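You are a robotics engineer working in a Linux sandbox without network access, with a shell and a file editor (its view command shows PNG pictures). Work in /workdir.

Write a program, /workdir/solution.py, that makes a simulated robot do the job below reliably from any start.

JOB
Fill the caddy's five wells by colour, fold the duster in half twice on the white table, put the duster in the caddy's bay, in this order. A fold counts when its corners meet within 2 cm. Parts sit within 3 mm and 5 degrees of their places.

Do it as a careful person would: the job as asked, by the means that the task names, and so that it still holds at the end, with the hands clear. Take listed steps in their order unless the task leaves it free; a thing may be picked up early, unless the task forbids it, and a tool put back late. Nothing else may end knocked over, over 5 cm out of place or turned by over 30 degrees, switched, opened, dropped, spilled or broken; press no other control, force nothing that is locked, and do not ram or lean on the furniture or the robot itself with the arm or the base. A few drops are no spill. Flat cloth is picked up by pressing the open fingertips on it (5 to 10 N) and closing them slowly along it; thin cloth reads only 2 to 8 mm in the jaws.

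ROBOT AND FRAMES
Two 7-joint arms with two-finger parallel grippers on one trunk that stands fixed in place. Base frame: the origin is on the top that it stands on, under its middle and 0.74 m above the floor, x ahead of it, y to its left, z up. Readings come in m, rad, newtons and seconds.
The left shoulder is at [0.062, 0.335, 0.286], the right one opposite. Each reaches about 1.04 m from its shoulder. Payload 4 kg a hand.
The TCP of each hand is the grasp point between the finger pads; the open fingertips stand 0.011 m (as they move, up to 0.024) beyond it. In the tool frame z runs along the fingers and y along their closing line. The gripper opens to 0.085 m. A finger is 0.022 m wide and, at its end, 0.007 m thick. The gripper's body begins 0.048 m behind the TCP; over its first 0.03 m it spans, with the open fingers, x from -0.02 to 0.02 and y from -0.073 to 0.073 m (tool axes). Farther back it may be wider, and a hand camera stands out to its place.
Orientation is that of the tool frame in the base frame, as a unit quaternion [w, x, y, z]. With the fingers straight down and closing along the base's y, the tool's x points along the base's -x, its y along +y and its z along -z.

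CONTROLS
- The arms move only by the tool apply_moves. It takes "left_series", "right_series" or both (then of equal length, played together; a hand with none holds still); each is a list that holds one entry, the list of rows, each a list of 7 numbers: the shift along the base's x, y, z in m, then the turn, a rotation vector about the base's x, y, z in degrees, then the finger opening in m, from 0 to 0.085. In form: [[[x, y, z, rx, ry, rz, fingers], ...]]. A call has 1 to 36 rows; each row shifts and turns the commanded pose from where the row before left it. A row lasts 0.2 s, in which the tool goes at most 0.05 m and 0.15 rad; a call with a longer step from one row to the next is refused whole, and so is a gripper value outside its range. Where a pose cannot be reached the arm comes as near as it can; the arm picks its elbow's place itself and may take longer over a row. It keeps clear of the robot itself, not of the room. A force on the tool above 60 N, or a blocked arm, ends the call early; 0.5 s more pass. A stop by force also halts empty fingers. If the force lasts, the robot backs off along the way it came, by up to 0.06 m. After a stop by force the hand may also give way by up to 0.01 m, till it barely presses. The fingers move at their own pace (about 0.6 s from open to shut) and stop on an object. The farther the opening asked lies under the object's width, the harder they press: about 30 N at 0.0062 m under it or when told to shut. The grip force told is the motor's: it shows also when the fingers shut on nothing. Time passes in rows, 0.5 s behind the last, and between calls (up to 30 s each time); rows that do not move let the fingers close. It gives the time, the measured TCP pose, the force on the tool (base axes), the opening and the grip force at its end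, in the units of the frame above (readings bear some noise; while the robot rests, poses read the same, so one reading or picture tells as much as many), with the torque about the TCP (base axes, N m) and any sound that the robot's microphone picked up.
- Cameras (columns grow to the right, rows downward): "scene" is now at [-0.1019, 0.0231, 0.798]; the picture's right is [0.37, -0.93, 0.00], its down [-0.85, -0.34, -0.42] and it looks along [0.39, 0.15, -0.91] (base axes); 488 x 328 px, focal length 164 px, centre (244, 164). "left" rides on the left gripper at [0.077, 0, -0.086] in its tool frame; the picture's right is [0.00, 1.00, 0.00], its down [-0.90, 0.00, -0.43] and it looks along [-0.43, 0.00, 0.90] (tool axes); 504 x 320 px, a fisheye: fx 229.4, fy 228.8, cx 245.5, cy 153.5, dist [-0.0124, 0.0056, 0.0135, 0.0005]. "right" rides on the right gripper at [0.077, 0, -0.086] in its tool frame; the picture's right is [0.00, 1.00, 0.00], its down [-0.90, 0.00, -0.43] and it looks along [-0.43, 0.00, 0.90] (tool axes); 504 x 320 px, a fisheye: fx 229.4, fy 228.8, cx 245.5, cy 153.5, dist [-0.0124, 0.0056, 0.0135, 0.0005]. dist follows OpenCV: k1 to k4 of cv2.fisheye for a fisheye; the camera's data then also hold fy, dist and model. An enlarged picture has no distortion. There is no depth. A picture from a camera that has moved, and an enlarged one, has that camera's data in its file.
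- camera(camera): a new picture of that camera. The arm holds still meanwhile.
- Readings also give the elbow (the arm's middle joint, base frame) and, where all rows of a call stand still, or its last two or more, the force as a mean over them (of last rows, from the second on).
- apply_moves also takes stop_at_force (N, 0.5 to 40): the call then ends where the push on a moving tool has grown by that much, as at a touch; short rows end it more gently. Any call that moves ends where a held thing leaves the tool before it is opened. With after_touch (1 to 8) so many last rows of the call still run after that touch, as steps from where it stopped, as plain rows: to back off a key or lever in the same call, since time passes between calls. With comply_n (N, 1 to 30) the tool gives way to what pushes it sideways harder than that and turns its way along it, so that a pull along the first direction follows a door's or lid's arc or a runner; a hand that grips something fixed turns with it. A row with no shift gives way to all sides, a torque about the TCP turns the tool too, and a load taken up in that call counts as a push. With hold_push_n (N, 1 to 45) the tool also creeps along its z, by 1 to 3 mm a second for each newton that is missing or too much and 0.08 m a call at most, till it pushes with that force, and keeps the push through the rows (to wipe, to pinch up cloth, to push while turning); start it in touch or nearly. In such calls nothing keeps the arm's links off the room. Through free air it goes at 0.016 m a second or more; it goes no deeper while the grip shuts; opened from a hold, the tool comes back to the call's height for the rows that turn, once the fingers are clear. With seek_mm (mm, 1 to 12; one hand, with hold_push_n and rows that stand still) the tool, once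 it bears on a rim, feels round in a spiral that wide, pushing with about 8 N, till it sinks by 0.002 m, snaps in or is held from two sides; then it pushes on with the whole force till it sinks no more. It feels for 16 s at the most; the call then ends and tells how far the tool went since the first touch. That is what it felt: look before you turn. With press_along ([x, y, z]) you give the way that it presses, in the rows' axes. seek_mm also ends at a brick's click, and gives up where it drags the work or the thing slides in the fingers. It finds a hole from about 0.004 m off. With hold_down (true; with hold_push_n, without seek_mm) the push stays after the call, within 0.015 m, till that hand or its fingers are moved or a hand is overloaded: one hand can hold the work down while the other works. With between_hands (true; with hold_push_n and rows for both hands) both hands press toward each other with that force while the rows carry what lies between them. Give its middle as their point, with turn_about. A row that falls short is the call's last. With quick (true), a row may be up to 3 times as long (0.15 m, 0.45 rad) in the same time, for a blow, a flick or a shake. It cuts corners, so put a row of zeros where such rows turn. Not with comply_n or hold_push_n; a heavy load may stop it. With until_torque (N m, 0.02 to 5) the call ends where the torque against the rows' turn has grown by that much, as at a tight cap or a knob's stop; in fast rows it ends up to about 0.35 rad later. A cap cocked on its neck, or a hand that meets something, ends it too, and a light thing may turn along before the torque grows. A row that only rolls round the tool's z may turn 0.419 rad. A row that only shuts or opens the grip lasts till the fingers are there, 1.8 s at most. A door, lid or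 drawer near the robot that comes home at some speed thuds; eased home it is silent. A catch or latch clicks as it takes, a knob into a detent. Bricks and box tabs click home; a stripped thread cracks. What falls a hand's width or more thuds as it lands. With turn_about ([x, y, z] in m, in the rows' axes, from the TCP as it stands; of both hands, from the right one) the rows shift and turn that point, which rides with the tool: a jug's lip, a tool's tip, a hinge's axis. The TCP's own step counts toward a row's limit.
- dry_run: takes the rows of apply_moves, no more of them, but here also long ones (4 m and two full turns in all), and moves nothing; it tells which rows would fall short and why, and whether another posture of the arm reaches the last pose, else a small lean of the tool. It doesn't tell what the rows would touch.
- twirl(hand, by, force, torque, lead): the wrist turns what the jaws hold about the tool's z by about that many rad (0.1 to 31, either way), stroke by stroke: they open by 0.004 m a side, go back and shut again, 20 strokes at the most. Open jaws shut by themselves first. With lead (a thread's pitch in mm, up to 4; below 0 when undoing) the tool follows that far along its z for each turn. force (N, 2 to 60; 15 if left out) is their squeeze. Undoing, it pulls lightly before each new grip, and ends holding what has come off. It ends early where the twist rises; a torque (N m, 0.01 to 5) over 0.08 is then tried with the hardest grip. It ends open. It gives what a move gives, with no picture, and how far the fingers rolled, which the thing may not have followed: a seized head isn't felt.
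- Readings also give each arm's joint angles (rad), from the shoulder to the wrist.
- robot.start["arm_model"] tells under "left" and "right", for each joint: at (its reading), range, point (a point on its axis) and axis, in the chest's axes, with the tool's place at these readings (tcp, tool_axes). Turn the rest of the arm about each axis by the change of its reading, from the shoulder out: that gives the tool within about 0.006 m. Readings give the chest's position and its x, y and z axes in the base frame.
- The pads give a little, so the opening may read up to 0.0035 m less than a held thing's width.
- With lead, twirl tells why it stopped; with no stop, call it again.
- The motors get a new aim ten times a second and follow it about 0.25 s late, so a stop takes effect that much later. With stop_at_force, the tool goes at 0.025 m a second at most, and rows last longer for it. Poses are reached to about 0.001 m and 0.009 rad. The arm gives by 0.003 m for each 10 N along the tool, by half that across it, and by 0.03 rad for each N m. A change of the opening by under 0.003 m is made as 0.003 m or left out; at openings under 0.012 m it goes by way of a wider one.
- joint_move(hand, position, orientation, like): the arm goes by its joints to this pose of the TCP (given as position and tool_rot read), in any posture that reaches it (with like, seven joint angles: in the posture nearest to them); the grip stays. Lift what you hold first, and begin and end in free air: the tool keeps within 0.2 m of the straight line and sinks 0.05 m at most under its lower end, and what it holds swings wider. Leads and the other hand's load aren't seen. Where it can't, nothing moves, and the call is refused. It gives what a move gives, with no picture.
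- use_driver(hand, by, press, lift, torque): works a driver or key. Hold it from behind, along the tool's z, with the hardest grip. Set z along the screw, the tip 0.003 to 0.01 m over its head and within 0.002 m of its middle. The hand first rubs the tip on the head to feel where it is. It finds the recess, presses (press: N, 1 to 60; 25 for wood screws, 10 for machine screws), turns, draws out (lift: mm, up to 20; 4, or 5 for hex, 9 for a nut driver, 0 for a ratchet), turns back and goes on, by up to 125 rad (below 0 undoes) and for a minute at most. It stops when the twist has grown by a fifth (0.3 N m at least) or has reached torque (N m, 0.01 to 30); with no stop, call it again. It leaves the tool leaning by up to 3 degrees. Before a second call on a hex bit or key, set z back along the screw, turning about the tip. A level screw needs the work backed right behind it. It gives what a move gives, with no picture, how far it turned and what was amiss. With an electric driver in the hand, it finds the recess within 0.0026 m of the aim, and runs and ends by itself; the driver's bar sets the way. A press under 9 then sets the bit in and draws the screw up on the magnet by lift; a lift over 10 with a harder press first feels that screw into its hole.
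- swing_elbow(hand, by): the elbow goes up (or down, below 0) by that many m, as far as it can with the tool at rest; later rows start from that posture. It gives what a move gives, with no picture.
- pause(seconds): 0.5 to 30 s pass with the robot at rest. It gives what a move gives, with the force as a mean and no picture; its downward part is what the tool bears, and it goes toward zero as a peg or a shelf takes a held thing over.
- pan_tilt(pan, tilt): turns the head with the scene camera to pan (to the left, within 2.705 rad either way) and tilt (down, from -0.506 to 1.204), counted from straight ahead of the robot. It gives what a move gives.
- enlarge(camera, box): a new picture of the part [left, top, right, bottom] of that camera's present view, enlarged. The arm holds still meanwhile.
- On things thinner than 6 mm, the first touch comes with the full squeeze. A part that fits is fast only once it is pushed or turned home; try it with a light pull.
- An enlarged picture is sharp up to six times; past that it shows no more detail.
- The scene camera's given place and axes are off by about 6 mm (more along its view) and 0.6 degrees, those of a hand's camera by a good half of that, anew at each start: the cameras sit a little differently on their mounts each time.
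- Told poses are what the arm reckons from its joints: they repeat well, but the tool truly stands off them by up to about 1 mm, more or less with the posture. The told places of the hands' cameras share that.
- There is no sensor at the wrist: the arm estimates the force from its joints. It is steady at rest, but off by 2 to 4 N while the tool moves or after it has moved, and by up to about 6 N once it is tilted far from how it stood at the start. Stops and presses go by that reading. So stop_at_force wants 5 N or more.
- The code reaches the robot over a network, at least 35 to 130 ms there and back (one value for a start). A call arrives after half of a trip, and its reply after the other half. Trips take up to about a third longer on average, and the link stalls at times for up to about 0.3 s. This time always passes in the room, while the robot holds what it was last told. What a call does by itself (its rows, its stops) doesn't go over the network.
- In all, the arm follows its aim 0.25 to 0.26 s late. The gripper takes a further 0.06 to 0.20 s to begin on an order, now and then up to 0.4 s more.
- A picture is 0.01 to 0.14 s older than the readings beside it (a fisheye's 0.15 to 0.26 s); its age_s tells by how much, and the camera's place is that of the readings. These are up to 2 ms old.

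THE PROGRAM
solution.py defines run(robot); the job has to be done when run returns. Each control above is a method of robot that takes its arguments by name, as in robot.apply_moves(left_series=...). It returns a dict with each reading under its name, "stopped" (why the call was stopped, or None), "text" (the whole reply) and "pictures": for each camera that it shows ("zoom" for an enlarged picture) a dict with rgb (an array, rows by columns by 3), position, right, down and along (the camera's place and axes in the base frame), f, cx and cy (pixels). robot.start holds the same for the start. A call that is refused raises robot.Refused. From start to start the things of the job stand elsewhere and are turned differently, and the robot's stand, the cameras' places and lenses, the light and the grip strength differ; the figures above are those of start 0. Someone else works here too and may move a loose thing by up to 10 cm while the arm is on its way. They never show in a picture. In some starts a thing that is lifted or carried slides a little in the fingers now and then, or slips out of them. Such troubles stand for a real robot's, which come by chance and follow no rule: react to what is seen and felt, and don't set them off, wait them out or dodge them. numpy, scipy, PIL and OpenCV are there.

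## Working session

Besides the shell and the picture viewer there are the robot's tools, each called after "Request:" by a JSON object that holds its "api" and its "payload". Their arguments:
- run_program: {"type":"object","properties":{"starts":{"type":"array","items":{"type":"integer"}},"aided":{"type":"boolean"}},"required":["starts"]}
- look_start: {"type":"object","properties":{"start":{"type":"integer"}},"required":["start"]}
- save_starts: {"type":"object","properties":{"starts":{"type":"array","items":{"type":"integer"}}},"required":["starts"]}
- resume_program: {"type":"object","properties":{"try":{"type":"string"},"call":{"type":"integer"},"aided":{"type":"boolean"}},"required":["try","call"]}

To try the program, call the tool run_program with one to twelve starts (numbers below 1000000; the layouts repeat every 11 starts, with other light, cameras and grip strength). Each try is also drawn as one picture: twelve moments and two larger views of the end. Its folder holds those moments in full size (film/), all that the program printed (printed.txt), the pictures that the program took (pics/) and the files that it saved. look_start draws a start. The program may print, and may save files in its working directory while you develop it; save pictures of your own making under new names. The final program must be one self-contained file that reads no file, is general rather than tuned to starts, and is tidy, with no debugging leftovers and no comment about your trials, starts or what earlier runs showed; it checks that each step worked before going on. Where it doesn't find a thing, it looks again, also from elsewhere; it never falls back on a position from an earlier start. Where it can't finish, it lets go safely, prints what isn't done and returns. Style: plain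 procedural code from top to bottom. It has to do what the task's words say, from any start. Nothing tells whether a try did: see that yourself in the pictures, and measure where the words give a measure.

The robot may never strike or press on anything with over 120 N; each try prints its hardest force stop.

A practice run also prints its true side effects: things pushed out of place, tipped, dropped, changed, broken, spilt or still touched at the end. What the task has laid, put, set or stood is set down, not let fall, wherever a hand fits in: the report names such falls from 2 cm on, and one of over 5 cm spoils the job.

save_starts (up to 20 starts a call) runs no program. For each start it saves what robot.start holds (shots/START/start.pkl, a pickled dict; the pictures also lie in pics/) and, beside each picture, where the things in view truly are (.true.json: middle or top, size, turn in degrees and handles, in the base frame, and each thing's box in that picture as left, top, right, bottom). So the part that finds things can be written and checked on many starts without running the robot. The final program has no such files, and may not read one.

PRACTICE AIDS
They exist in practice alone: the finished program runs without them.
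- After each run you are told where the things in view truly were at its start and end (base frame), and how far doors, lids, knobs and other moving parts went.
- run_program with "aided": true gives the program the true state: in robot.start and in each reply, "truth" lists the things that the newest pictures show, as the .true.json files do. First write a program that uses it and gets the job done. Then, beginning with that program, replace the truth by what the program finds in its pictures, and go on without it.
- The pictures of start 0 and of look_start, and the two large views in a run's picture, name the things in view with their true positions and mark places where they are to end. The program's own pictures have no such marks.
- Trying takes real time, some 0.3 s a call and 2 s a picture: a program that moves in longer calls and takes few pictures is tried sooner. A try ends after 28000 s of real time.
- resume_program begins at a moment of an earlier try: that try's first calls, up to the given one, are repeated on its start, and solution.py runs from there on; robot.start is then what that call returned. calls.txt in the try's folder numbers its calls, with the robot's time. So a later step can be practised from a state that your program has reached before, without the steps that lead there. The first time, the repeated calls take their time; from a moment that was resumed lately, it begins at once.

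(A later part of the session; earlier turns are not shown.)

```bash
cd /workdir; cat src/h_cloth.py
```

```text
# ---------------------------------------------------------------- pinching and laying cloth

# Ways of laying hanging cloth. stops: how far before their end the hands pass, and how high. The cloth
# ends from behind to ahead of the hands and half to either side. With inland, it first hangs over the
# table's edge and the hands end that far from it. With swing, it is then drawn round by that angle.
KITE = dict(stops=((-0.37, 0.44), (-0.35, 0.4), (0, 0.05)), behind=0.38, ahead=0.03, half=0.07, overhang=-0.06, ease=45)
SHEET = dict(stops=((-0.317, 0.337), (-0.312, 0.307), (-0.265, 0.27), (-0.16, 0.165), (-0.06, 0.072), (0, 0.046)),
             behind=0.272, ahead=0.038, half=0.155, overhang=0.1, ease=30)
FLAPPING = dict(SHEET, stops=((-0.325, 0.385), (-0.322, 0.335), (-0.26, 0.28)) + SHEET["stops"][3:], behind=0.294, ahead=0.04, ease=40)
OVER_EDGE = dict(SHEET, stops=((-0.355, 0.36), (-0.355, 0.19), (-0.275, 0.17), (-0.17, 0.1), (-0.09, 0.065), (0, 0.046)),
                 ease=50, inland=0.297)
STRIP = dict(stops=((-0.2, 0.2), (-0.19, 0.175), (-0.13, 0.145), (-0.07, 0.1), (-0.03, 0.05), (0, 0.032)),
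             behind=0.15, ahead=0.01, half=0.155, overhang=0.05, ease=15)
STRIP_OVER_EDGE = dict(STRIP, stops=((-0.22, 0.2), (-0.22, 0.1), (-0.16, 0.075), (-0.08, 0.05), (0, 0.032)), inland=0.185, ease=50)
STRIP_SWUNG = dict(STRIP_OVER_EDGE, swing=90)
EASINGS = np.array(sorted(itertools.product(range(-50, 51, 10), repeat=2), key=lambda tilt: np.hypot(*tilt)))
RIDGE = 0.0014  # the least that the jaws read on a ridge of cloth
PINCH = 0.042  # the opening from which one layer is pinched
INSET = 0.012  # how far inside a corner's tip the outer finger is set
TIPS = 0.0225  # how far the half-shut fingertips stand beyond the TCP


def fingertips(pose):
    return pose[..., :2] + TIPS * axes_of(pose)[..., :2, 2]


def eased(hand, pose, most, count):
    """So many of the poses that the arm can take by tilting about the fingertips, the least tilted first.

    On the table the jaws stay level.
    """
    tilts = EASINGS[(np.hypot(*EASINGS.T) <= most) & ((EASINGS[:, 1] == 0) | (pose[2] > 0.045))]
    poses = np.tile(pose, (len(tilts), 1))
    poses[:, 4:6] += tilts
    poses[:, :2] += fingertips(pose) - fingertips(poses)
    poses = poses[posture(hand, poses)[2] > 0.04][:count]
    return poses[(gap_to_robot(hand, poses) > 0.012) & (gap_to_table(poses) > 0.01)] if len(poses) else poses


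def passable(paths, things):
    """Whether the hands can follow the paths, clear of things and of each other."""
    return (all(fits(hand, poses, things, 0.0, 0.005) for hand, poses in paths.items())
            and (len(paths) < 2 or gap_between(paths).min() > 0.005))


def pinch_poses(hand, spot, closing, opening, slack=0, leans=(0,)):
    """The poses in which the hand can pinch at spot, closing along that heading or slack beside it."""
    poses, things = [], obstacles(duster=False)
    for turn, off, lean in itertools.product((90, -90), sorted({-slack, 0, slack}), leans):
        pose = make_pose(spot, 0.025, closing + turn + off, lean, opening=opening)
        for pose in eased(hand, wound(hand, changed(pose, spot - fingertips(pose))), 0 if lean else 20, 5)[:1]:
            if fits(hand, np.array([pose, changed(pose, z=0.1)]), things, 0.0):
                poses.append(pose)
    return poses


def pinch_choices(*pinches, slack=0, leans=(0,)):
    """All ways in which the hands can make the pinches (spot, closing, opening), one each."""
    choices = []
    for hands in itertools.permutations(HANDS, len(pinches)):
        poses = [pinch_poses(hand, *pinch, slack, leans) for hand, pinch in zip(hands, pinches)]
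        choices += [dict(zip(hands, choice)) for choice in itertools.product(*poses)]
    return [grips for grips in choices if len(grips) < 2 or gap_between(grips).min() > 0.015]


def jaw_line(pose, closing):
    """The way along which the jaws close, taken in the sense of the heading closing."""
    way = toward(pose[3] + 90)
    return way * np.sign(way @ toward(closing))


def carried(grips, place, turn, ease):
    """The grips moved as one, their middle to place, and turned; None if they can't get there.

    The hands tilt by up to ease where they need that to reach or to keep clear of each other.
    """
    middle = np.mean([pose[:3] for pose in grips.values()], axis=0)
    poses, strain = {}, {}
    for hand, pose in grips.items():
        new = changed(pose, (0, 0, 0, turn), opening=0.0)
        new[:3] = place + at(turned((pose[:3] - middle)[:2], turn), pose[2] - middle[2])
        poses[hand] = eased(hand, new, ease, 12 * len(grips))
        strain[hand] = np.sum((poses[hand] - new)[:, 4:6] ** 2, axis=1)
        if not len(poses[hand]):
            return None
    least = {hand: poses[hand][0] for hand in grips}
    if len(grips) < 2 or gap_between(least).min() > 0.012:
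        return least
    cost = np.where(gaps_crosswise(poses) > 0.012, strain["left"][:, None] + strain["right"], np.inf)
    best = np.unravel_index(np.argmin(cost), cost.shape)
    return {hand: poses[hand][best[HANDS.index(hand)]] for hand in grips} if np.isfinite(cost[best]) else None


def spanned(grips, span):
    """The grips of both hands, moved apart until their fingertips are span from each other."""
    apart = fingertips(grips["left"]) - fingertips(grips["right"])
    shift = (unit(apart) * span - apart) / 2
    return {"left": changed(grips["left"], shift), "right": changed(grips["right"], -shift)}


def in_cloths_way():
    """What the cloth has to keep clear of on the table, as rows (x, y, radius)."""
    things = obstacles(duster=False)
    return np.vstack([robot_feet(), things[:, :3] + np.outer(things[:, 3] > 0.1, [0, 0, 0.03])])


def places_to_lay(lay, way):
    """Where the hands may end so that the cloth lies on the open table, and what each place costs."""
    things = in_cloths_way()[:, None]
    middles = np.array(list(itertools.product(np.arange(0.15, 0.5, 0.012), np.arange(-0.24, 0.25, 0.03))))
    ends = middles + way * (lay["behind"] - lay["ahead"]) / 2
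    if "inland" in lay:
        brink, inland = S["edges"][0]
        ends = brink + lay["inland"] * way + np.outer(np.arange(-0.12, 0.121, 0.015), left_of(way))
        middles = ends - way * (lay["behind"] - lay["ahead"]) / 2
    along, across = (things[..., :2] - ends) @ way, np.abs((things[..., :2] - ends) @ left_of(way))
    good = np.full(len(ends), "inland" not in lay or way @ toward(inland) > 0.99)
    for behind, gap, overhang in ((lay["behind"], 0.02, -0.016), (-lay["stops"][0][0], 0.0, lay["overhang"])):
        beyond = np.maximum(np.maximum(-behind - along, along - lay["ahead"]), 0)
        good &= (np.hypot(beyond, np.maximum(across - lay["half"], 0)) - things[..., 2]).min(0) > gap
        good &= ends[:, 0] + max(way[0] * lay["ahead"], -way[0] * behind) + lay["half"] * abs(way[1]) < S["edge"] + overhang
    return ends[good], np.linalg.norm(middles[good] - [min(S["edge"] - 0.175, 0.4), 0], axis=1)


def course_of(lay, end, way):
    """The places by which the hands' middle passes, each with how far the cloth is swung about the hand farthest ahead."""
    side = np.sign(left_of(way)[0])
    pivot = end + 0.14 * side * left_of(way)
    return ([(at(end + back * way, z), 0) for back, z in lay["stops"]]
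            + [(at(pivot + turned(end - pivot, swing), lay["stops"][-1][1]), swing) for swing in side * np.arange(15, lay.get("swing", 0) + 1, 15)])


def plan_lay(choices, leads, lay, liked):
    """Picks grips among the choices and the stops by which they lay the cloth on the table, or None.

    leads are the headings, as the cloth is held now, that may go first; liked(grips) are the best to lay along.
    """
    options = []
    for direction in range(-180, 180, 15):
        ends, costs = places_to_lay(lay, toward(direction))
        for grips, lead in itertools.product(choices, leads):
            turn = wrap(direction - lead)
            winding = max(abs(pose[3] - bearing(hand, pose)) + 2 * abs(pose[4]) for hand, pose in grips.items())
            cost = 0.0004 * abs(turn) + 0.0002 * winding + 0.002 * np.abs(wrap(direction - np.array(liked(grips)))).min()
            options += [(cost + extra, grips, turn, toward(direction), end) for end, extra in zip(ends, costs)]
    things, top, failures = obstacles(duster=False), lay["stops"][0][1], collections.Counter()
    for cost, grips, turn, way, end in sorted(options, key=lambda option: option[0]):
        if failures[id(grips), turn] > 15 or sum(failures.values()) > 1200:
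            continue
        stops, course = [], course_of(lay, end, way)
        for place, swing in course[::-1]:
            stops.insert(0, carried(grips, place, turn + swing, lay["ease"]))
            if stops[0] is None:
                break
        else:
            middle = np.mean([pose[:3] for pose in grips.values()], axis=0)
            heights = [top] if np.linalg.norm(middle[:2] - bay_frame()[0]) < 0.15 else [min(top, 0.3), top / 2]
            lifts = (carried(grips, at(middle, max(middle[2], z)), 0, lay["ease"]) for z in heights)
            stops.insert(0, next((lift for lift in lifts if lift), None))
            if stops[0] is not None and passable(together(grips, stops, 0.05), things):
                trace("plan", cost, turn, way.round(2), end, {hand: pose[3:6] for hand, pose in grips.items()})
                return {"grips": grips, "stops": stops, "way": turned(way, course[-1][1]), "turn": turn + course[-1][1], "cost": cost}
        failures[id(grips), turn] += 1
    trace("no plan", len(choices), len(options))
    return None


def holding(*hands):
    return all(S["aim"][hand][6] == 0 and width(hand) > 0.0006 for hand in hands)


def touch(grips, seen, sweeps=None):
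    """Sets the fingertips on the cloth in the poses, if it still lies as seen; tells whether they stand there.

    With sweeps, the hands come down aslant, from that far before their places.
    """
    park(*(hand for hand in HANDS if hand not in grips))
    before = {hand: changed(pose, -sweeps[hand]) for hand, pose in grips.items()} if sweeps else grips
    if not travel_together({hand: changed(pose, z=0.085) for hand, pose in before.items()}, 0.1, obstacles(duster=False)):
        return False
    if seen and not unmoved(seen):
        return False
    if sweeps:
        move_together({hand: changed(pose, z=0.05) for hand, pose in before.items()},
                      {hand: changed(pose, 0.2 * sweeps[hand], z=0.033) for hand, pose in before.items()},
                      {hand: changed(pose, z=0.029) for hand, pose in grips.items()}, step=0.008)
    come_down(grips)
    return True


def come_down(grips):
    move_together({hand: changed(pose, z=min(0.045, S["aim"][hand][2])) for hand, pose in grips.items()})
    for hand in grips:
        move(hand, changed(S["aim"][hand], z=0.005), step=0.004, stop_at_force=5)


def shut_on_cloth(grips, push, drifts=None):
    """Shuts the pressed fingers slowly along the cloth while the hands drift."""
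    starts, opening = dict(S["aim"]), max(pose[6] for pose in grips.values())
    shares = [1, *np.arange(opening, 0.009, -0.0063) / opening, 0]
    for _ in range(2):
        play({hand: np.array([changed(starts[hand], drifts[hand] * (1 - share) if drifts else (), S["aim"][hand][2], pose[6] * share)
                              for share in shares]) for hand, pose in grips.items()}, hold_push_n=push, press_along=[0, 0, -1])
        if not S["now"]["stopped"]:
            break
        shares = np.linspace(min(1, max(width(hand) for hand in grips) / opening), 0, 4)
    rest()
    trace("pinched", [(hand, round(float(measured(hand)[2]), 4), width(hand)) for hand in grips], push)


def pinch(grips, seen, push, drifts=None, sweeps=None):
    """Pinches the cloth in the poses, if it still lies as seen; tells whether the jaws hold it. Empty jaws try harder."""
    if not touch(grips, seen, sweeps):
        return False
    empty = grips
    for tries in range(3):
        if tries:
            move_together({hand: changed(S["aim"][hand], z=0.036, opening=0.012) for hand in empty},
                          {hand: changed(pose, z=0.05) for hand, pose in empty.items()})
            come_down(empty)
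        shut_on_cloth(empty, push + 4 * tries, drifts)
        empty = {hand: pose for hand, pose in grips.items() if width(hand) < RIDGE}
        if not empty:
            break
    return holding(*grips)


def spread_fingers(shifts, opening, push):
    """Opens the pressed fingers on the cloth while the hands shift, and lifts them off."""
    shares = np.append([0] * 5, np.linspace(0, 1, 17))
    play({hand: np.array([changed(S["aim"][hand], share * shift, opening=max(S["aim"][hand][6], share * opening)) for share in shares])
          for hand, shift in shifts.items()}, hold_push_n=push, press_along=[0, 0, -1])
    move_together({hand: changed(S["aim"][hand], z=0.08) for hand in shifts})


def unpinch(outs, opening, back=0.0):
    """Sets pinches down, backing off by that much, and spreads them flat: the finger on the side of out draws away."""
    move_together({hand: changed(S["aim"][hand], -back * out, z=0.032) for hand, out in outs.items()}, step=0.005)
    spread_fingers({hand: (opening / 2 + back) * out for hand, out in outs.items()}, opening, 9)


def effort(grips):
    return sum(np.abs(pose - S["aim"][hand])[:6] @ [300, 300, 0, 1, 3, 3] for hand, pose in grips.items())


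def stroke(seen, corners, inset, turn, shift):
    """Opens pressed fingers at corners, turned off their diagonals, while the hands go outward by shift to inset from the tips.

    Tells whether the hands could get at the corners.
    """
    spots = [(corner["tip"] + inset * corner["inward"], heading(corner["inward"]) + turn, 0.08) for corner in corners]
    choices = pinch_choices(*spots, slack=20) or pinch_choices(*spots, slack=20, leans=(-20, 20))
    if not choices:
        return False
    ends = min(choices, key=effort)
    shifts = {hand: -shift * corner["inward"] for hand, corner in zip(ends, corners)}
    trace("iron", [corner["tip"] for corner in corners], inset)
    if not touch({hand: changed(pose, -shifts[hand], opening=0.004) for hand, pose in ends.items()}, seen):
        return False
    spread_fingers(shifts, 0.08, 10)
    return True


def iron(seen, corners):
    """Smooths out what pinches have left in corners, along each diagonal and then across it; tells whether the hands could get at them."""
    along = stroke(seen, corners, 0.03, 0, 0.036)
    if along:
        stroke(None, corners, 0.036, 90, 0.0)
    return along


def uncurl(seen, corners):
    """Takes the curl out of corners: each is pinched along its diagonal and spread flat again.

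    Tells whether the hands could get at the corners.
    """
    inset, opening = 0.009, 0.032
    spots = [(corner["tip"] + (inset + opening / 2) * corner["inward"], heading(corner["inward"]), opening) for corner in corners]
    choices = pinch_choices(*spots) or pinch_choices(*spots, slack=20)
    if not choices:
        return False
    grips = min(choices, key=effort)
    inward = {hand: jaw_line(pose, spot[1]) for (hand, pose), spot in zip(grips.items(), spots)}
    trace("uncurl", inset, [corner["tip"] for corner in corners])
    if not touch(grips, seen, {hand: -0.025 * way for hand, way in inward.items()}):
        return False
    shut_on_cloth(grips, 7, {hand: opening / 2 * way for hand, way in inward.items()})
    spread_fingers({hand: -(opening / 2 + 0.0065) * way for hand, way in inward.items()}, opening + 0.013, 7)
    return True


def stretch(seen, corners, by):
    """Draws the cloth between two corners taut: the hands press on them and move apart. Tells whether they could get at them."""
    spots = [(corner["tip"] + 0.035 * corner["inward"], heading(corner["inward"]) + 90, 0.02) for corner in corners]
    choices = pinch_choices(*spots, slack=20) or pinch_choices(*spots, slack=60)
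    if not choices:
        return False
    grips, way = min(choices, key=effort), unit(corners[0]["tip"] - corners[1]["tip"])
    trace("stretch", by, [corner["tip"] for corner in corners])
    if touch(grips, seen):
        spread_fingers({hand: sign * by / 2 * way for hand, sign in zip(grips, (1, -1))}, 0.02, 6)
    return True


def treat(seen, corners, treatment):
    """Treats two of the corners at once, or else one; tells whether the hands could get at any."""
    return any(treatment(seen, list(some)) for count in (2, 1) for some in itertools.combinations(corners, count))


def slide(seen, corners, goals, suits):
    """Slides the folded duster under pressed fingers to the nearest of the goals (place, turn, extra cost) at which its corners suit.

    Gives where its corners then ought to be, or None if there is no way.
    """
    middle, things = corners.mean(0), in_cloths_way()

    def clear(tips):
        return all((to_segment(things[:, :2], a, b) - things[:, 2]).min() > 0 for a, b in zip(tips, np.roll(tips, 1, axis=0)))

    for place, turn, _ in sorted(goals, key=lambda goal: np.linalg.norm(goal[0] - middle) + 0.001 * abs(goal[1]) + goal[2]):
        if not (all(clear(moved(corners, place, turn, share)) for share in (1, 0.8, 0.6)) and suits(moved(corners, place, turn))):
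            continue
        for hand in sorted(HANDS, key=lambda hand: abs(np.linalg.norm(S["shoulder"][hand][:2] - (place + middle) / 2) - 0.42)):
            yaw = heading((place + middle) / 2 - S["shoulder"][hand][:2])
            start, end = make_pose(middle, 0.02, yaw - turn / 2, opening=0.07), make_pose(place, 0.02, yaw + turn / 2, opening=0.07)
            if passable({hand: line(start, end)}, obstacles(duster=False)):
                trace("slide", hand, middle, place, turn)
                if not touch({hand: start}, seen):
                    return corners
                start = S["aim"][hand]
                play({hand: np.vstack([start, line(start, changed(end, z=start[2]), 0.012, 5.5)])}, hold_push_n=5, press_along=[0, 0, -1])
                move(hand, changed(S["aim"][hand], z=0.09))
                return moved(corners, place, S["aim"][hand][3] - start[3])
    return None


def follow(plan):
    """Lifts the cloth and lays it by the plan; tells whether it is still held at the end."""
    for stops, step in ((plan["stops"][:2], 0.025), (plan["stops"][2:], 0.018)):
        for _ in range(2):
            arrived = move_together(*stops, step=step)
            hindered = S["now"]["stopped"] and "left the tool" not in S["now"]["stopped"]
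            rest()
            trace("laid", arrived, [width(hand) for hand in plan["grips"]], [(S["aim"][hand] - stops[-1][hand]).round(3) for hand in plan["grips"]] if not arrived else "")
            glance("laid")
            if hindered or not holding(*plan["grips"]):
                return False
            if arrived:
                break
            stops = stops[-1:]
    S["laid by"] = [pose[:2] for pose in plan["stops"][-1].values()]
    return all(np.abs(S["aim"][hand] - pose)[:3].max() < 0.03 for hand, pose in plan["stops"][-1].items())


def let_go(*hands, opening=0.022):
    """Opens the jaws, draws the fingers off the cloth and lifts the hands."""
    play({hand: np.array([changed(S["aim"][hand], opening=max(opening, S["aim"][hand][6]))] * 3) for hand in hands})
    off = {hand: changed(S["aim"][hand], -0.045 * axes_of(S["aim"][hand])[:, 2]) for hand in hands}
    move_together(off, {hand: changed(pose, (0, 0, 0.03)) for hand, pose in off.items()})


def kite_headings(grips):
    return [90 if "left" in grips else -90]


def put_down():
    """Gets the duster out of the hands, laid on the table, and the arms out of the way."""
    rest()
    held = sorted((hand for hand in HANDS if holding(hand)), key=lambda hand: S["aim"][hand][0])
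    for hand in HANDS:
        now = S["aim"][hand]
        if hand not in held[:1] and now[2] < 0.35:
            let_go(hand)
        elif hand not in held[:1]:
            grip(hand, 0.03)
    if held:
        hand = held[0]
        if S["aim"][hand][2] > 0.07:
            park(other(hand))
            plan = plan_lay([{hand: S["aim"][hand]}], range(0, 360, 45), KITE, kite_headings)
            if plan is None or not follow(plan):
                move(hand, changed(S["aim"][hand], z=0.06), stop_at_force=10)
        let_go(hand)
    park(*HANDS)
```

```bash
cd /workdir; cat src/i_fold.py src/z_run.py
```

```text
# ---------------------------------------------------------------- spreading the duster
# A site is a place to pinch: its spot, the heading from the outer finger to the inner one, which stays
# where it is, the turn that lines the pinch up afterwards, and whether it takes a corner.


def end_site(seen, run, sign, angle):
    """The site nearest to a stretch of hem's first (sign 1) or last end (-1) that closes at angle to the hem, or None."""
    points, ways, free = run["points"][::sign], sign * run["ways"][::sign], run["free"][::sign]
    tips = [corner["tip"] for corner in seen["corners"] if corner["clear"] > 0.8 and np.linalg.norm(corner["tip"] - points[0]) < 0.035
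            and corner["inward"] @ toward(heading(ways[0]) + 45 * sign) > 0.9]
    extra = int(np.linalg.norm(points[0] - tips[0]) / PACE) if tips else 0
    if tips:
        points = np.vstack([np.linspace(tips[0], points[0], extra, endpoint=False), points])
        ways, free = np.pad(ways, ((extra, 0), (0, 0)), "edge"), np.pad(free, (extra, 0), "edge")
    along, inward = PINCH * toward(angle)
    count = int(along / PACE)
    first, inside = (4, 0.009) if tips and angle == 45 else (8 if tips else 5, 0.015)
    for k in range(first, len(points) - count - 4):
        if free[k - 4:k + count + 5].min() > 0.025 + inward:
            way, closing = ways[k + count // 2], heading(ways[k + count // 2]) + sign * angle
            return {"spot": points[k] + (inside if k < 6 else 0.015) * sign * left_of(way) + PINCH / 2 * toward(closing), "closing": closing, "way": way,
                    "corner": bool(tips) and k < 12, "start": (k - extra) * PACE, "used": along, "angle": angle}
    return None


def hem_holds(seen, runs):
    """Pairs of sites on one stretch of hem, with the span of cloth between them, the most promising first."""
    holds = []
    for run in runs:
        ends = ([end_site(seen, run, sign, angle) for angle in (0, 20, 45)] for sign in (1, -1))
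        options = []
        for a, b in itertools.product(*([site for site in sites if site] for sites in ends)):
            length, chord = len(run["points"]) * PACE - a["start"] - b["start"], b["spot"] - a["spot"]
            span = min(length - a["used"] - b["used"] - 0.006, np.linalg.norm(chord) + 0.01)
            merit = length + sum(0.08 * site["corner"] - 0.0003 * abs(site["angle"] - 45 * site["corner"]) for site in (a, b))
            if span > (0.115 if a["corner"] or b["corner"] else 0.15):
                sites = [dict(site, twist=wrap(heading(sign * chord) - heading(site["way"]))) for site, sign in ((a, 1), (b, -1))]
                options.append((merit, sites, span))
        holds += sorted(options, key=lambda hold: -hold[0])[:3]
    return [hold[1:] for hold in sorted(holds, key=lambda hold: -hold[0])]


def corner_holds(seen):
    """Pairs of sites at two neighbouring corners, with the span of cloth between them; first those from which whole sides hang."""
    cloth, holds = seen["places"][seen["patch"]], []
    for pair in itertools.permutations(clear_corners(seen), 2):
        chord = pair[1]["tip"] - pair[0]["tip"]
        twists = [wrap(heading(chord) + angle - heading(corner["inward"])) for corner, angle in zip(pair, (45, 135))]
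        if 0.26 < np.linalg.norm(chord) < 0.325 and np.abs(twists).max() < 25:
            sites = [{"spot": corner["tip"] + (INSET + PINCH / 2) * corner["inward"], "closing": heading(corner["inward"]),
                      "corner": True, "twist": twist, "angle": "C"} for corner, twist in zip(pair, twists)]
            sides = [cloth[np.abs((cloth - corner["tip"]) @ unit(chord)) < 0.03] - corner["tip"] for corner in pair]
            merit = min((side @ left_of(unit(chord))).max() for side in sides)
            holds.append((merit - 0.05 * all(near_any(corner, S["laid by"]) for corner in pair), sites, SIDE - 0.081))
    return [hold[1:] for hold in sorted(holds, key=lambda hold: -hold[0])]


def rim_holds(seen, corners):
    """Pairs of sites at one of the corners and far from it on the duster's rim, with the span of cloth between them."""
    inner, shade = (ndimage.distance_transform_edt(seen["patch"]) * FINE > 0.012) * 1.0, ndimage.gaussian_filter(seen["shade"], 1)
    holds = []
    for (rank, corner), length in itertools.product(enumerate(corners), (0.24, 0.21)):
        first, offs = corner["tip"] + (INSET + 0.002 if "clear" in corner else 0.022) * corner["inward"], np.arange(-60, 61, 2)
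        rays = first + np.arange(0.03, length, 0.002)[:, None, None] * toward(heading(corner["inward"]) + offs).T
        shades = read_map(seen, shade, rays)
        offs = offs[(read_map(seen, inner, rays).min(0) > 0.5) & (np.abs(shades[2:] - shades[:-2]).max(0) < 0.16)]
        for off, order in ((offs[0], 1), (offs[-1], -1)) if len(offs) else ():
            closing = heading(corner["inward"]) + off
            sites = [{"spot": first + PINCH / 2 * toward(closing), "closing": closing, "corner": True, "twist": 0},
                     {"spot": first + (length - PINCH / 2) * toward(closing), "closing": closing + 180, "corner": False, "twist": 0}]
            holds.append((length - 0.002 * off * order - 0.1 * rank, sites[::order], length - 2 * PINCH - 0.006))
    return [hold[1:] for hold in sorted(holds, key=lambda hold: -hold[0])]


def clear_corners(seen):
    """The corners that show well enough to be pinched, the best first."""
    return sorted((corner for corner in seen["corners"] if corner["clear"] > 0.85 and corner["depth"] > 0.04),
                  key=lambda corner: -corner["clear"] - 0.15 * corner["bare"] - 4 * min(corner["depth"], 0.06))


def ends_of(seen):
    """The two ends of the duster as it lies, where its corners tend to be, the more pointed one first."""
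    cloth, outline = seen["places"][seen["patch"]], outline_of(seen)[0][::4]
    apart = np.linalg.norm(outline[:, None] - outline, axis=2)
    tips = outline[list(np.unravel_index(np.argmax(apart), apart.shape))]
    near = [cloth[np.linalg.norm(cloth - tip, axis=1) < 0.07] for tip in tips]
    return [{"tip": tips[k], "inward": unit(near[k].mean(0) - tips[k]), "depth": 0.056, "bare": 1.0}
            for k in np.argsort([len(points) for points in near])]


def near_any(corner, spots):
    return any(np.linalg.norm(corner["tip"] - spot) < 0.08 for spot in spots)


def single_sites(seen, runs):
    """Sites by which one hand can draw the duster out: corners and ends, then hem, then the cloth round its middle."""
    corners = sorted(clear_corners(seen) + ends_of(seen), key=lambda corner: corner["bare"] < 0.6 or near_any(corner, S["laid by"]))
    sites = [{"spot": corner["tip"] + (INSET + PINCH / 2 if "clear" in corner else 0.04) * corner["inward"], "closing": heading(corner["inward"]),
              "corner": True, "end": "clear" not in corner} for corner in corners]
    ends = [end_site(seen, run, sign, 0) for run in sorted(runs, key=lambda run: -len(run["points"])) for sign in (1, -1)]
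    sites += sorted((site for site in ends if site), key=lambda site: not site["corner"])
    cloth = seen["places"][ndimage.binary_erosion(seen["patch"], iterations=12)]
    middle = cloth.mean(0)
    long, short = np.linalg.svd(cloth[::20] - middle, full_matrices=False)[2]
    for way in (long, -long, short, -short):
        spot = cloth[np.argmin(np.linalg.norm(cloth - middle - 0.7 * ((cloth - middle) @ way).max() * way, axis=1))]
        sites += [{"spot": spot, "closing": heading(-way) + turn, "corner": False} for turn in (90, 0)]
    return [dict(site, twist=0) for site in sites]


def tried(sites):
    """Whether these sites have been tried in vain since the duster was last laid."""
    return any(len(earlier) == len(sites) and all(np.linalg.norm(a["spot"] - b["spot"]) < 0.01 and abs(wrap(a["closing"] - b["closing"])) < 20
                                                  for a, b in zip(earlier, sites)) for earlier in S["tried"])


def lay_by(seen, lay, sites, span=None):
    """Pinches the duster at one or two sites, lets it hang and draws it out on the table; tells if there was a way to try."""
    def as_held(grips):
        held = {hand: changed(pose, (*PINCH / 2 * jaw_line(pose, site["closing"]), 0, site["twist"]), opening=0.0)
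                for (hand, pose), site in zip(grips.items(), sites)}
        return spanned(held, span) if span else held

    leads, liked = [heading(sites[0]["spot"] - seen["places"][seen["patch"]].mean(0))], kite_headings
    if span:
        leads, liked = [heading(sites[1]["spot"] - sites[0]["spot"]) - 90], lambda grips: S["edges"][0][1] + np.array([0, 90])
    for slack, leans in ((0, (0,)), (20, (0,)), (0, (-20, 0, 20)))[:4 - len(sites)]:
        choices = pinch_choices(*((site["spot"], site["closing"], PINCH) for site in sites), slack=slack, leans=leans)
        choices = [(grips, as_held(grips)) for grips in choices]
        choices = [(grips, held) for grips, held in choices if not span or gap_between(held).min() > 0.012]
        plan = plan_lay([held for _, held in choices], leads, lay, liked) if choices else None
        if plan:
            break
    else:
        return False
    grips = next(grips for grips, held in choices if held is plan["grips"])
    inward = {hand: jaw_line(pose, site["closing"]) for (hand, pose), site in zip(grips.items(), sites)}
    trace("sites", [(site["spot"].round(3).tolist(), round(site["closing"]), site.get("angle", "e" if site.get("end") else "r" if span else None), site["corner"], round(site["twist"])) for site in sites], span, slack, leans, "OVER" if lay is OVER_EDGE else "")
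    S["tried"].append(sites)
    sweeps = {hand: -0.02 * site["corner"] * inward[hand] for hand, site in zip(grips, sites)}
    if pinch(grips, seen, 10, {hand: PINCH / 2 * way for hand, way in inward.items()}, sweeps=sweeps):
        S["shares"] = S["shares"] + [share_open(seen)] if span else []
        if follow(plan):
            S["tried"].clear()
    at_corner = [hand for hand, site in zip(grips, sites) if site["corner"] and holding(hand) and S["aim"][hand][2] < 0.06]
    others = [hand for hand in grips if hand not in at_corner and S["aim"][hand][2] < 0.06]
    if others:
        move_together({hand: changed(S["aim"][hand], z=min(S["aim"][hand][2], 0.038)) for hand in others})
        let_go(*others, opening=0.03)
    if at_corner:
        unpinch({hand: -turned(inward[hand], S["aim"][hand][3] - grips[hand][3]) for hand in at_corner}, 0.07, 0.012)
    return True


def spread(seen):
    """Makes one move toward a flat duster: by two places on its rim while that opens it further, else by one."""
    runs, shares, ends = hem_runs(seen), S["shares"] + [share_open(seen)], ends_of(seen)
    patience = 5 if shares[-1] > 0.85 else 3
    holds = []
    if len(shares) <= patience or max(shares[-patience:]) > max(shares[:-patience]) + 0.03:
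        corners = [corner for corner in clear_corners(seen) if corner["bare"] > 0.6]
        if np.linalg.norm(ends[0]["tip"] - ends[1]["tip"]) > 0.35:
            corners += [end for end in ends if not near_any(end, [corner["tip"] for corner in corners])]
        corners.sort(key=lambda corner: not near_any(corner, S["laid by"]))
        pairs = corner_holds(seen)
        holds = [(OVER_EDGE, *hold) for hold in pairs]
        for sites, span in pairs + hem_holds(seen, runs)[:9] + (rim_holds(seen, corners)[:8] if shares[-1] > 0.3 else []):
            holds += [(lay, sites, span) for lay in (OVER_EDGE, SHEET if all(site["corner"] for site in sites) else FLAPPING)]
    holds += [(KITE, [site]) for site in single_sites(seen, runs)]
    if not any(lay_by(seen, *hold) for hold in holds if not tried(hold[1])):
        if not S["tried"]:
            raise Stuck("the duster can't be pinched where it lies")
        S["tried"].clear()


# ---------------------------------------------------------------- folding the duster

def plan_first_fold(seen, corners):
    """The plan to lift a flat duster by the middles of two facing edges and lay it doubled, or None.

    The pinches sit a little in the half that ends on top, which has the shorter way round the fold.
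    """
    for lay in (STRIP_SWUNG, STRIP_OVER_EDGE, STRIP)[0 if S["wall"] else 1:]:
        plans = []
        for a, b in creases_of(seen, np.array([corner["tip"] for corner in corners])):
            leads, span = heading(b["spot"] - a["spot"]) + np.array([90, -90]), np.linalg.norm(b["spot"] - a["spot"]) - 0.03
            choices = pinch_choices(*((edge["spot"] + 0.016 * edge["inward"], leads[0], 0.04) for edge in (a, b)))
            plan = plan_lay(choices, leads, lay, lambda grips: [0, 180])
            if plan:
                shift = -0.003 * turned(plan["way"], -plan["turn"])
                plans.append(dict(plan, stops=[spanned(stop, span) for stop in plan["stops"]],
                                  grips={hand: changed(pose, shift) for hand, pose in plan["grips"].items()}))
        if plans:
            return min(plans, key=lambda plan: plan["cost"])
    return None


# The table's edge gives room for a finger under the cloth, so that a hand can take all its layers by their faces.
END_BITE, CORNER_BITE = 0.016, 0.024  # how far in from an edge and from a corner's tip the fingertips are set
DRAWN_IN = 0.01  # about how much more cloth the jaws draw in as they shut

# The fingertips' way from one end of the doubled duster to the other: share, height, how far the hand is tipped back, opening.
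OVER_THE_FOLD = ((0.0, 0.02, 55, 0), (0.055, 0.042, 45, 0), (0.17, 0.072, 25, 0), (0.34, 0.112, 10, 0), (0.5, 0.135, 0, 0),
                 (0.64, 0.108, -15, 0), (0.77, 0.073, -30, 0), (0.88, 0.046, -45, 0), (1.0, 0.02, -55, 0), (1.0, 0.02, -55, 0.016))


def edgewise(spot, z, yaw, lean, out, tilt, opening):
    """The pose of that yaw and lean, tipped so that its wrist leads along out, whose lower fingertip stands at spot and z."""
    pose, tip = make_pose(spot, z, yaw, lean, opening=opening), tipping(out, tilt)
    pose = oriented(pose, tip @ axes_of(pose))
    pose[:3] -= tip @ at(np.sign(tilt) * out * opening / 2, 0) + (0.024 - 0.013 * (opening / OPEN) ** 2) * axes_of(pose)[:, 2]
    return pose


def at_brink(spot, out):
    """Where, on the line through spot along out, a fingertip that points back along it just clears the table's edge."""
    brink, inland = min(S["edges"], key=lambda edge: out @ toward(edge[1]))
    room = 0.006 + 0.011 * abs(out @ toward(inland + 90)) - (brink - spot) @ toward(inland)
    return spot + out * room / max(-out @ toward(inland), 0.1)


def clear_at_brink(hand, poses):
    """Whether the hand can take the poses, clear of things and, but for its fingers, of the table."""
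    centres, radii = balls_at(poses)
    gaps = np.hypot(np.maximum(beyond_edges(centres), 0), np.maximum(centres[..., 2], 0)) - radii
    return gaps[:, 6:].min() > 0.004 and fits(hand, poses, obstacles(duster=False), 0.05)


def face_grips(edge, out, bite, least_tilt):
    """The ways to take by its faces, about bite deep, cloth whose edge stands out over the table's toward out."""
< truncated lines 231-321 >
... None
    stops = over_the_fold(grip, dragged(corners, out))
    if not (move(hand, *stops[5:-1], step=0.012) and holding(hand)):
        return None
    glance("over")
    move(hand, *stops[-1:] * 3, drawn_back(stops[-1]), step=0.012)
    return out, int((corners[0] - corners[3]) @ left_of(out) > 0)


def neat(seen, way, folds):
    """The corners of the duster, its back facing way, if it lies neatly folded that many times; else None."""
    corners = folded_corners(seen, way)
    if corners is None:
        return None
    sides = sides_of(corners)
    trace("neat", folds, sides, share_open(seen))
    over = sides - np.array([SIDE / folds, SIDE / 2] * 2)
    return corners if -0.025 < over.min() and over.max() < 0.02 else None


def corners_meet(seen, corners, tip):
    """Whether the free corners of the pack, at tip, lie close enough together, if need be after a stroke that presses them down."""
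    corner = {"tip": tip, "inward": unit(corners.mean(0) - tip)}
    gap = corner_gap(seen, corner)
    if 0.014 < gap < 0.035 and any(stroke(None, [corner], inset, 0, 0.036) for inset in (0.034, 0.04, 0.046, 0.054)):
        gap = corner_gap(seen, corner)
    return gap < 0.018


# ---------------------------------------------------------------- into the bay

# From here on the pack's corners begin with the closed one, so that the third is the free one.
# The fingertips' way up from the table's edge: how far out, how high, and how far the hand is tipped.
FROM_BRINK = ((0.0, 0.03, 55), (-0.015, 0.08, 45), (-0.05, 0.14, 25), (-0.11, 0.215, 0))
# Their way along a diagonal of the bay: how far the held corners are past its middle, how high, and how far the hand is tipped ahead.
ONTO_BAY = ((-0.075, 0.221, 0), (-0.074, 0.181, 10), (-0.023, 0.147, 20), (0.031, 0.095, 35), (0.068, 0.048, 45), (0.102, 0.027, 45))
BESIDE = 0.052  # how far beside the free corners the far hand holds the pack to pass it on


def holds_on_pack(corners):
    """Where the pack is held (place, way out, bite): at its free corners, or beside them where only the far hand reaches an edge."""
    tip, sides = corners[2], [unit(corners[2] - corners[k]) for k in (3, 1)]
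    if len(S["edges"]) > 1:
        return [(tip, unit(sum(sides)), CORNER_BITE)]
    return [(tip - BESIDE * along, out, END_BITE) for along, out in (sides, sides[::-1])]


def way_into_bay(pose, bite):
    """The way and the stops by which the near hand, from which the pack hangs in pose, lays it in the bay; None if there is none."""
    hand, (middle, (along, away)) = S["near"], bay_frame()
    options = []
    for way, turn, most in itertools.product((unit(away + along), unit(away - along), unit(along - away), unit(-along - away)), (90, -90), (45, 35)):
        yaw = wound(hand, edgewise(middle, 0.1, heading(way) + turn, pose[4], way, 0, 0))[3]
        stops = [edgewise(middle + (ahead - bite) * way, z, yaw, pose[4], way, min(tilt, most), 0.0) for ahead, z, tilt in ONTO_BAY]
        poses = through(stops[0], stops[1:] + [drawn_back(stops[-1])])
        if fits(hand, np.vstack([stops[0], poses]), obstacles(duster=False), 0.04, 0.005) and gap_to_table(poses).min() > 0.01:
            options.append((abs(yaw - pose[3]) + 300 * (way @ away < 0) - 10 * most, way, stops))
    return min(options, key=lambda option: option[0])[1:] if options else None


def passing_on(grip, tip):
    """The poses in which the far hand offers the pack, its free corners up, and the near hand takes them; None if there are none."""
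    far, near, out = grip["hand"], S["near"], grip["out"]
    bite, aside = (tip - grip["spot"]) @ out, (tip - grip["spot"]) @ left_of(out)
    beside, things = np.sign(aside) * left_of(out), obstacles(duster=False)
    facing = 90 if near == "left" else -90
    for lean, place, off in itertools.product((15, 30, 45), ((0.33, 0.0), (0.38, 0.0), (0.28, 0.0)), (0, 30, -30)):
        offer = wound(far, edgewise(place, 0.24, grip["yaw"] + facing + off - heading(beside),
                                    grip["lean"] - 45 * np.sign(toward(grip["yaw"]) @ beside), out, 0, 0))
        shift = np.array([abs(aside) - bite, abs(aside) + bite]) / np.sqrt(2)
        take = wound(near, edgewise(place + shift[0] * toward(facing + off), 0.24 + shift[1] - CORNER_BITE - DRAWN_IN, facing + off, lean, out, 0, 0))
        both = {far: np.array([offer, offer, drawn_back(offer)]), near: np.array([drawn_back(drawn_back(take)), take, take])}
        if (all(fits(hand, poses, things, 0.06) for hand, poses in both.items()) and gap_between(both).min() > 0.004
                and way_into_bay(take, CORNER_BITE + DRAWN_IN)):
            return offer, take
    return None


def plan_carry(corners, least_tilt=35):
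    """The grip at the table's edge by which the pack can be taken to the bay, with the stops that lift it; or None."""
    for hold in holds_on_pack(corners):
        for grip in face_grips(*hold, least_tilt):
            hand, out = grip["hand"], grip["out"]
            lift = [edgewise(grip["spot"] + off * out, z, grip["yaw"], grip["lean"], out, min(grip["tilt"], tilt), 0.0) for off, z, tilt in FROM_BRINK]
            if (hand == S["near"]) == (len(S["edges"]) > 1) and clear_at_brink(hand, through(grip["shut"][-1], lift)):
                if way_into_bay(lift[-1], hold[2] + DRAWN_IN) if hand == S["near"] else passing_on(grip, corners[2] + DRAWN_IN * out):
                    return dict(grip, lift=lift)
    return None


def slide_pack(seen, corners):
    return slide_to_brink(seen, corners, S["edges"][0], holds_on_pack(corners), lambda tips: plan_carry(tips, 45))


def carry_pack(hand, goal):
    """Takes the hanging pack to goal, well over the things on the table; tells whether it got there in the jaws."""
    things = obstacles(duster=False)
    things[:, 2] += 0.07 * (things[:, 3] < 0.5)
    arrived = holding(hand) and travel(hand, goal, load=0.215, least=0.24, step=0.025, things=things)
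    rest()
    return arrived and holding(hand)


def pass_on(grip, tip):
    """Passes the pack from the far hand to the near one; tells whether that holds it."""
    far, near, poses = grip["hand"], S["near"], passing_on(grip, tip)
    trace("pass", poses)
    if not (poses and carry_pack(far, poses[0])):
        return False
    take = changed(poses[1], opening=0.07)
    if not (travel(near, drawn_back(drawn_back(take)), least=0.3) and move(near, take, step=0.015) and holding(far)):
        return False
    peek("offered", "scene", near)
    move(near, *[changed(take, opening=opening) for opening in (0.05, 0.03, 0.015, 0)])
    rest(1.0)
    trace("passed", width(near))
    if not holding(near):
        move(near, take, drawn_back(drawn_back(take)), step=0.015)
        return False
    opened = changed(S["aim"][far], opening=0.03)
    move(far, opened, opened, opened, drawn_back(drawn_back(opened)), step=0.015)
    peek("passed", "scene")
    park(far)
    inside = take[:2] - S["shoulder"][near][:2]
    return carry_pack(near, changed(S["aim"][near], 0.25 * unit(inside) - inside))


def carry_to_bay(corners, grip):
    """Lifts the pack by its free corners and lays it in the bay; gives the way that they face, or None."""
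    hand, out = S["near"], grip["out"]
    trace("fold", 3, grip["tilt"], grip["lean"])
    tip = dragged(corners + DRAWN_IN * out, out)[2]
    bite = (tip - grip["spot"]) @ out if grip["hand"] == hand else CORNER_BITE + DRAWN_IN
    trace("bite", bite)
    if not (move(grip["hand"], *grip["lift"], step=0.015) and (grip["hand"] == hand or pass_on(grip, tip))):
        return None
    for _ in range(3):
        before, (way, stops) = bay_frame()[0], way_into_bay(S["aim"][hand], bite) or (None, None)
        if not (stops and carry_pack(hand, stops[0])):
            return None
        trace("over the bay", way, width(hand), stops[-1])
        if not follow_caddy(look(hand)) or np.linalg.norm(bay_frame()[0] - before) < 0.005:
            break
    if not (move(hand, *stops[1:], step=0.015) and holding(hand)):
        return None
    peek("laid", hand)
    opened = changed(stops[-1], opening=0.022)
    off = drawn_back(opened)
    move(hand, opened, opened, opened, off, changed(off, z=0.13), step=0.015)
    return way


def see_in_bay():
    """Maps the duster in the bay with the near hand's camera."""
    hand = S["near"]
    if not any(view(hand, at(bay_frame()[0], 0), away, 10, (0, 30, -30, 60, -60)) for away in (0.33, 0.42)):
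        raise Stuck("the duster can't be checked in the bay")
    follow_caddy(look(hand))
    middle = bay_frame()[0]
    return map_duster(look(hand, around(middle, 0.17)), around(middle, 0.14)[:, :2], 0.012)


def lies_in_bay(seen, way):
    """Whether the duster lies neatly folded within the bay's walls, its free corners toward way."""
    if not seen["patch"].any():
        return False
    (middle, axes), corners = bay_frame(), neat(seen, way, 2)
    inside = np.all(np.abs((seen["places"][seen["patch"]] - middle) @ axes.T) < BAY / 2 + 0.005, axis=1)
    trace("in bay", inside.mean(), (seen["places"][seen["patch"]].mean(0) - middle) @ axes.T)
    return corners is not None and inside.mean() > 0.98 and corners_meet(seen, corners, corners[np.argmax(corners @ way)])


# ---------------------------------------------------------------- the duster from the heap to the bay

MOST_LOOKS = 120  # one for each move with the duster


def next_look(folds):
    """Clears the hands away and maps the duster, which has been folded that many times."""
    S["looks"] += 1
    if S["looks"] > MOST_LOOKS:
        raise Stuck("it did not come to lie neatly")
    put_down()
    seen = see_duster(0.002 + 0.003 * folds)
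    trace("round", folds, share_open(seen), [] if folds else [corner["lies"] for corner in sheet_corners(seen)])
    return seen


def lay_flat():
    """Spreads the duster, smooths its corners and draws it square; gives how it was last seen and the plan for the first fold."""
    touch_ups = 0
    while True:
        seen = next_look(0)
        corners, mended = sheet_corners(seen), False
        if len(corners) == 4 and all(corner["lies"] != "hidden" for corner in corners):
            rough, (pair, lack) = [corner for corner in corners if corner["lies"] == "rough"], slackest(corners)
            trace("lack", lack, sides_of(np.array([corner["tip"] for corner in corners])))
            if rough:
                mended = touch_ups < 3 and treat(seen, rough, uncurl if touch_ups == 2 else iron)
            elif lack > 0.006 and touch_ups < 8:
                mended = stretch(seen, pair, lack + 0.003)
            plan = None if mended or rough or lack > 0.009 else plan_first_fold(seen, corners)
            if plan:
                return seen, plan
        if not mended:
            spread(seen)
        touch_ups = touch_ups + 1 if mended else 0


def take_at_brink(seen, corners, folds, plan_grip, slide_there):
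    """Slides the folded duster to the table's edge and takes it there; gives where its corners lay and the grip, or None."""
    for _ in range(8):
        grip = plan_grip(corners)
        if grip is None:
            corners = slide_there(seen, corners)
        elif take_by_faces(seen, grip):
            return corners, grip
        if corners is not None:
            seen = next_look(folds)
            corners = found_again(seen, corners)
        if corners is None:
            break
    return None


def fold_and_stow():
    """Takes the duster from wherever it lies through both folds into the bay; tells whether it lies well there."""
    seen, plan = lay_flat()
    trace("fold", 1)
    if not (pinch(plan["grips"], seen, 7) and follow(plan)):
        return False
    let_go(*HANDS)
    S["shares"] = []
    seen = next_look(1)
    strip = neat(seen, plan["way"], 1)
    if strip is None:
        return False

    taken = take_at_brink(seen, strip, 1, plan_second_fold, slide_strip)
    laid = second_fold(*taken) if taken else None
    if laid is None:
        return False
    (back, closed), seen = laid, next_look(2)
    pack = neat(seen, back, 2)
    if pack is None or not corners_meet(seen, pack, pack[closed - 2]):
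        return False

    seen = next_look(2)
    pack = found_again(seen, pack)
    if pack is None:
        return False
    taken = take_at_brink(seen, np.roll(pack, -closed, axis=0), 2, plan_carry, slide_pack)
    way = carry_to_bay(*taken) if taken else None
    if way is None:
        return False
    seen = see_in_bay()
    if lies_in_bay(seen, way):
        return True
    seen = see_in_bay()
    if seen["patch"].any():
        spread(seen)
    return False


def fold_duster():
    S.update({"heap": np.zeros((0, 4)), "tried": [], "shares": [], "laid by": [], "looks": 0})
    while not fold_and_stow():
        pass
    put_down()


# ---------------------------------------------------------------- the job

def begin(robot):
    start = robot.start
    S.clear()
    S.update(robot=robot, now=start, aim={}, shoulder={}, lens={}, white={}, wells={}, loose={}, filled=set(),
             mount={camera: np.zeros(6) for camera in HANDS + ("scene",)},
             tall=np.zeros((0, 4)), heap=np.zeros((0, 4)), wall=True, edge=0.58)
    S["ruled out"] = []
    for hand in HANDS:
        joints = np.array(start["arm_model"][hand]["point"]) + start["chest position"]
        S["shoulder"][hand] = at(joints[0], joints[1, 2])
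        S["aim"][hand] = make_pose((0, 0), 0, 0)
        resync(hand)
        S["lens"][hand] = prepare(start["pictures"][hand], hand)
        S["lens"][hand].update(tcp=np.array(start[hand + "_position"]), tool=measured_axes(hand))
    S["white"].clear()


def look_round():
    """Parks the arms and finds the table, the caddy and the parts."""
    for hand in HANDS:
        draw_in(hand)
        if abs(S["now"][hand + "_joint angles"][2]) > 0.5:
            unwind(hand)
        park(hand)
    S["now"] = S["robot"].pan_tilt(pan=0.0, tilt=1.2)
    S["lens"]["scene"] = look("scene")
    table = look("scene", [[x, y, 0] for x in (-0.2, 0.8) for y in (-0.75, 0.75)])
    survey_table(table)
    locate_caddy()
    trace("wells", S["wells"])
    calibrate_on_wells()
    trace("wells", S["wells"], S["mount"][S["near"]])
    survey(PARTS)
    find_open_edges(table, calibrate_on_parts())


def let_go_safely():
    """Sets down what the hands still hold and draws them in."""
    rest()
    for hand in HANDS:
        if holding(hand):
            move(hand, changed(S["aim"][hand], z=0.025), step=0.005, stop_at_force=8)
            let_go(hand, opening=width(hand) + 0.014)
        draw_in(hand)


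def run(robot):
    begin(robot)
    try:
        look_round()
        fill_wells()
        park(S["near"])
        dump("wells")
        fold_duster()
    except (Stuck, robot.Refused) as trouble:
        steps = [f"the {part['colour']} well is not filled" for part in PARTS if part["colour"] not in S["filled"]]
        print(f"Not done: {', '.join(steps + ['the duster is not folded in the bay'])}. Why: {trouble}")
        let_go_safely()
```

```bash
cd /workdir; sed -n 226,326p src/i_fold.py
```

```text
    return gaps[:, 6:].min() > 0.004 and fits(hand, poses, obstacles(duster=False), 0.05)


def face_grips(edge, out, bite, least_tilt):
    """The ways to take by its faces, about bite deep, cloth whose edge stands out over the table's toward out."""
    spot = at_brink(edge, out)
    if beyond_edges(spot + 0.01 * out) - beyond_edges(spot) < 0.007 or not -0.004 < (edge - spot) @ out - bite < 0.009:
        return
    for tilt, lean, hand, turn in itertools.product(range(55, least_tilt - 1, -10), (0, -15, 15), (S["near"], other(S["near"])), (90, -90)):
        yaw = wound(hand, edgewise(spot, 0, heading(out) + turn, lean, out, 0, 0))[3]
        dip = min(0.036 - OPEN * np.sin(np.radians(tilt)), -0.022)
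        reach = [edgewise(spot + off * out, z, yaw, lean, out, tilt, OPEN)
                 for off, z in ((bite + 0.012, 0.05), (bite + 0.012, dip), (0.014, dip), (0, dip + 0.008), (0, 0.002))]
        if posture(hand, np.array(reach))[2].min() > 0.05 and clear_at_brink(hand, through(reach[0], reach[1:])):
            shut = np.array([edgewise(spot, 0.002, yaw, lean, out, tilt, opening) for opening in (*np.linspace(0.07, 0.014, 7), 0)])
            if clear_at_brink(hand, shut):
                yield {"hand": hand, "spot": spot, "out": out, "yaw": yaw, "lean": lean, "tilt": tilt, "reach": reach, "shut": shut}


def take_by_faces(seen, grip):
    """Makes the grip at the table's edge, if the duster still lies as seen; tells whether the jaws hold it."""
    hand = grip["hand"]
    park(other(hand))
    if not (travel(hand, grip["reach"][0]) and unmoved(seen)):
        return False
    if move(hand, *grip["reach"][1:], step=0.025):
        peek("under", hand)
        play({hand: grip["shut"]})
        rest(1.0)
        trace("taken", width(hand))
        peek("taken", hand)
        if holding(hand):
            return True
    move(hand, changed(S["aim"][hand], opening=OPEN), *grip["reach"][1::-1], step=0.025)
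    return False


def slide_to_brink(seen, corners, table_edge, edges, suits):
    """Slides the duster until one of its edges (place, way out, bite) stands over the table's and its corners suit.

    Gives where its corners then ought to be, or None if there is no way.
    """
    (brink, inland), goals = table_edge, []
    for (edge, out, bite), aside, slant in itertools.product(edges, np.arange(-0.2, 0.21, 0.01), (0, -12, 12, -25, 25)):
        turn = wrap(inland + slant + 180 - heading(out))
        spot = at_brink(brink + aside * left_of(toward(inland)), turned(out, turn))
        goals.append((spot + turned(corners.mean(0) - edge + bite * out, turn), turn, 0.004 * abs(slant)))
    return slide(seen, corners, goals, suits)


def ends_of_strip(corners):
    """The two ends of the doubled duster, each as the place to hold it, the way out and the bite."""
    ends = 0.58 * corners[[2, 3]] + 0.42 * corners[[1, 0]]
    return [(ends[k], unit(ends[k] - ends[1 - k]), END_BITE) for k in (0, 1)]


def over_the_fold(grip, corners):
    """The stops by which the grip lays its end of the doubled duster, which lies at corners, on the other one."""
    near, far = corners[[2, 3]][::1 - 2 * grip["end"]]
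    out = unit(near - far)
    start, goal = (corner + grip["inside"] * left_of(out) + bite * out for corner, bite in ((near, -END_BITE), (far, END_BITE)))
    turn = wrap(heading(corners[1] - corners[2]) + heading(corners[0] - corners[3]) - heading(out) - heading(grip["out"]) - 180)
    scale = np.linalg.norm(goal - start) / 0.266
    return [edgewise(start + share * (goal - start), z * scale, grip["yaw"] + share * turn, grip["lean"], turned(grip["out"], share * turn),
                     np.clip(tilt, -grip["ahead"], grip["tilt"]), opening) for share, z, tilt, opening in OVER_THE_FOLD]


def drawn_back(pose):
    return changed(pose, -0.04 * axes_of(pose)[:, 2])


def plan_second_fold(corners, least_tilt=45):
    """The grip at the table's edge by which one end of the doubled duster can be laid on the other, or None."""
    for k, end in enumerate(ends_of_strip(corners)):
        for ahead, grip in itertools.product(range(55, least_tilt - 11, -10), face_grips(*end, least_tilt)):
            grip = dict(grip, end=k, ahead=ahead, inside=(grip["spot"] - corners[2 + k]) @ left_of(end[1]))
            stops = over_the_fold(grip, corners)
            if clear_at_brink(grip["hand"], through(grip["shut"][-1], stops + [drawn_back(stops[-1])])):
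                return grip
    return None


def slide_strip(seen, corners):
    return slide_to_brink(seen, corners, S["edges"][-1], ends_of_strip(corners), lambda tips: plan_second_fold(tips, 55))


def second_fold(corners, grip):
    """Lays one end of the doubled duster on the other, watching how far the lower half is dragged along.

    Gives the way that its back then faces and which of the back's corners is the closed one, or None.
    """
    hand, out = grip["hand"], grip["out"]
    trace("fold", 2)
    trace("second", hand, grip["spot"], out, grip["tilt"], grip["lean"], grip["ahead"])
    if not (move(hand, *over_the_fold(grip, corners)[:5], step=0.015) and holding(hand)):
        return None
    stops = over_the_fold(grip, dragged(corners, out))
    if not (move(hand, *stops[5:-1], step=0.012) and holding(hand)):
        return None
    glance("over")
    move(hand, *stops[-1:] * 3, drawn_back(stops[-1]), step=0.012)
```

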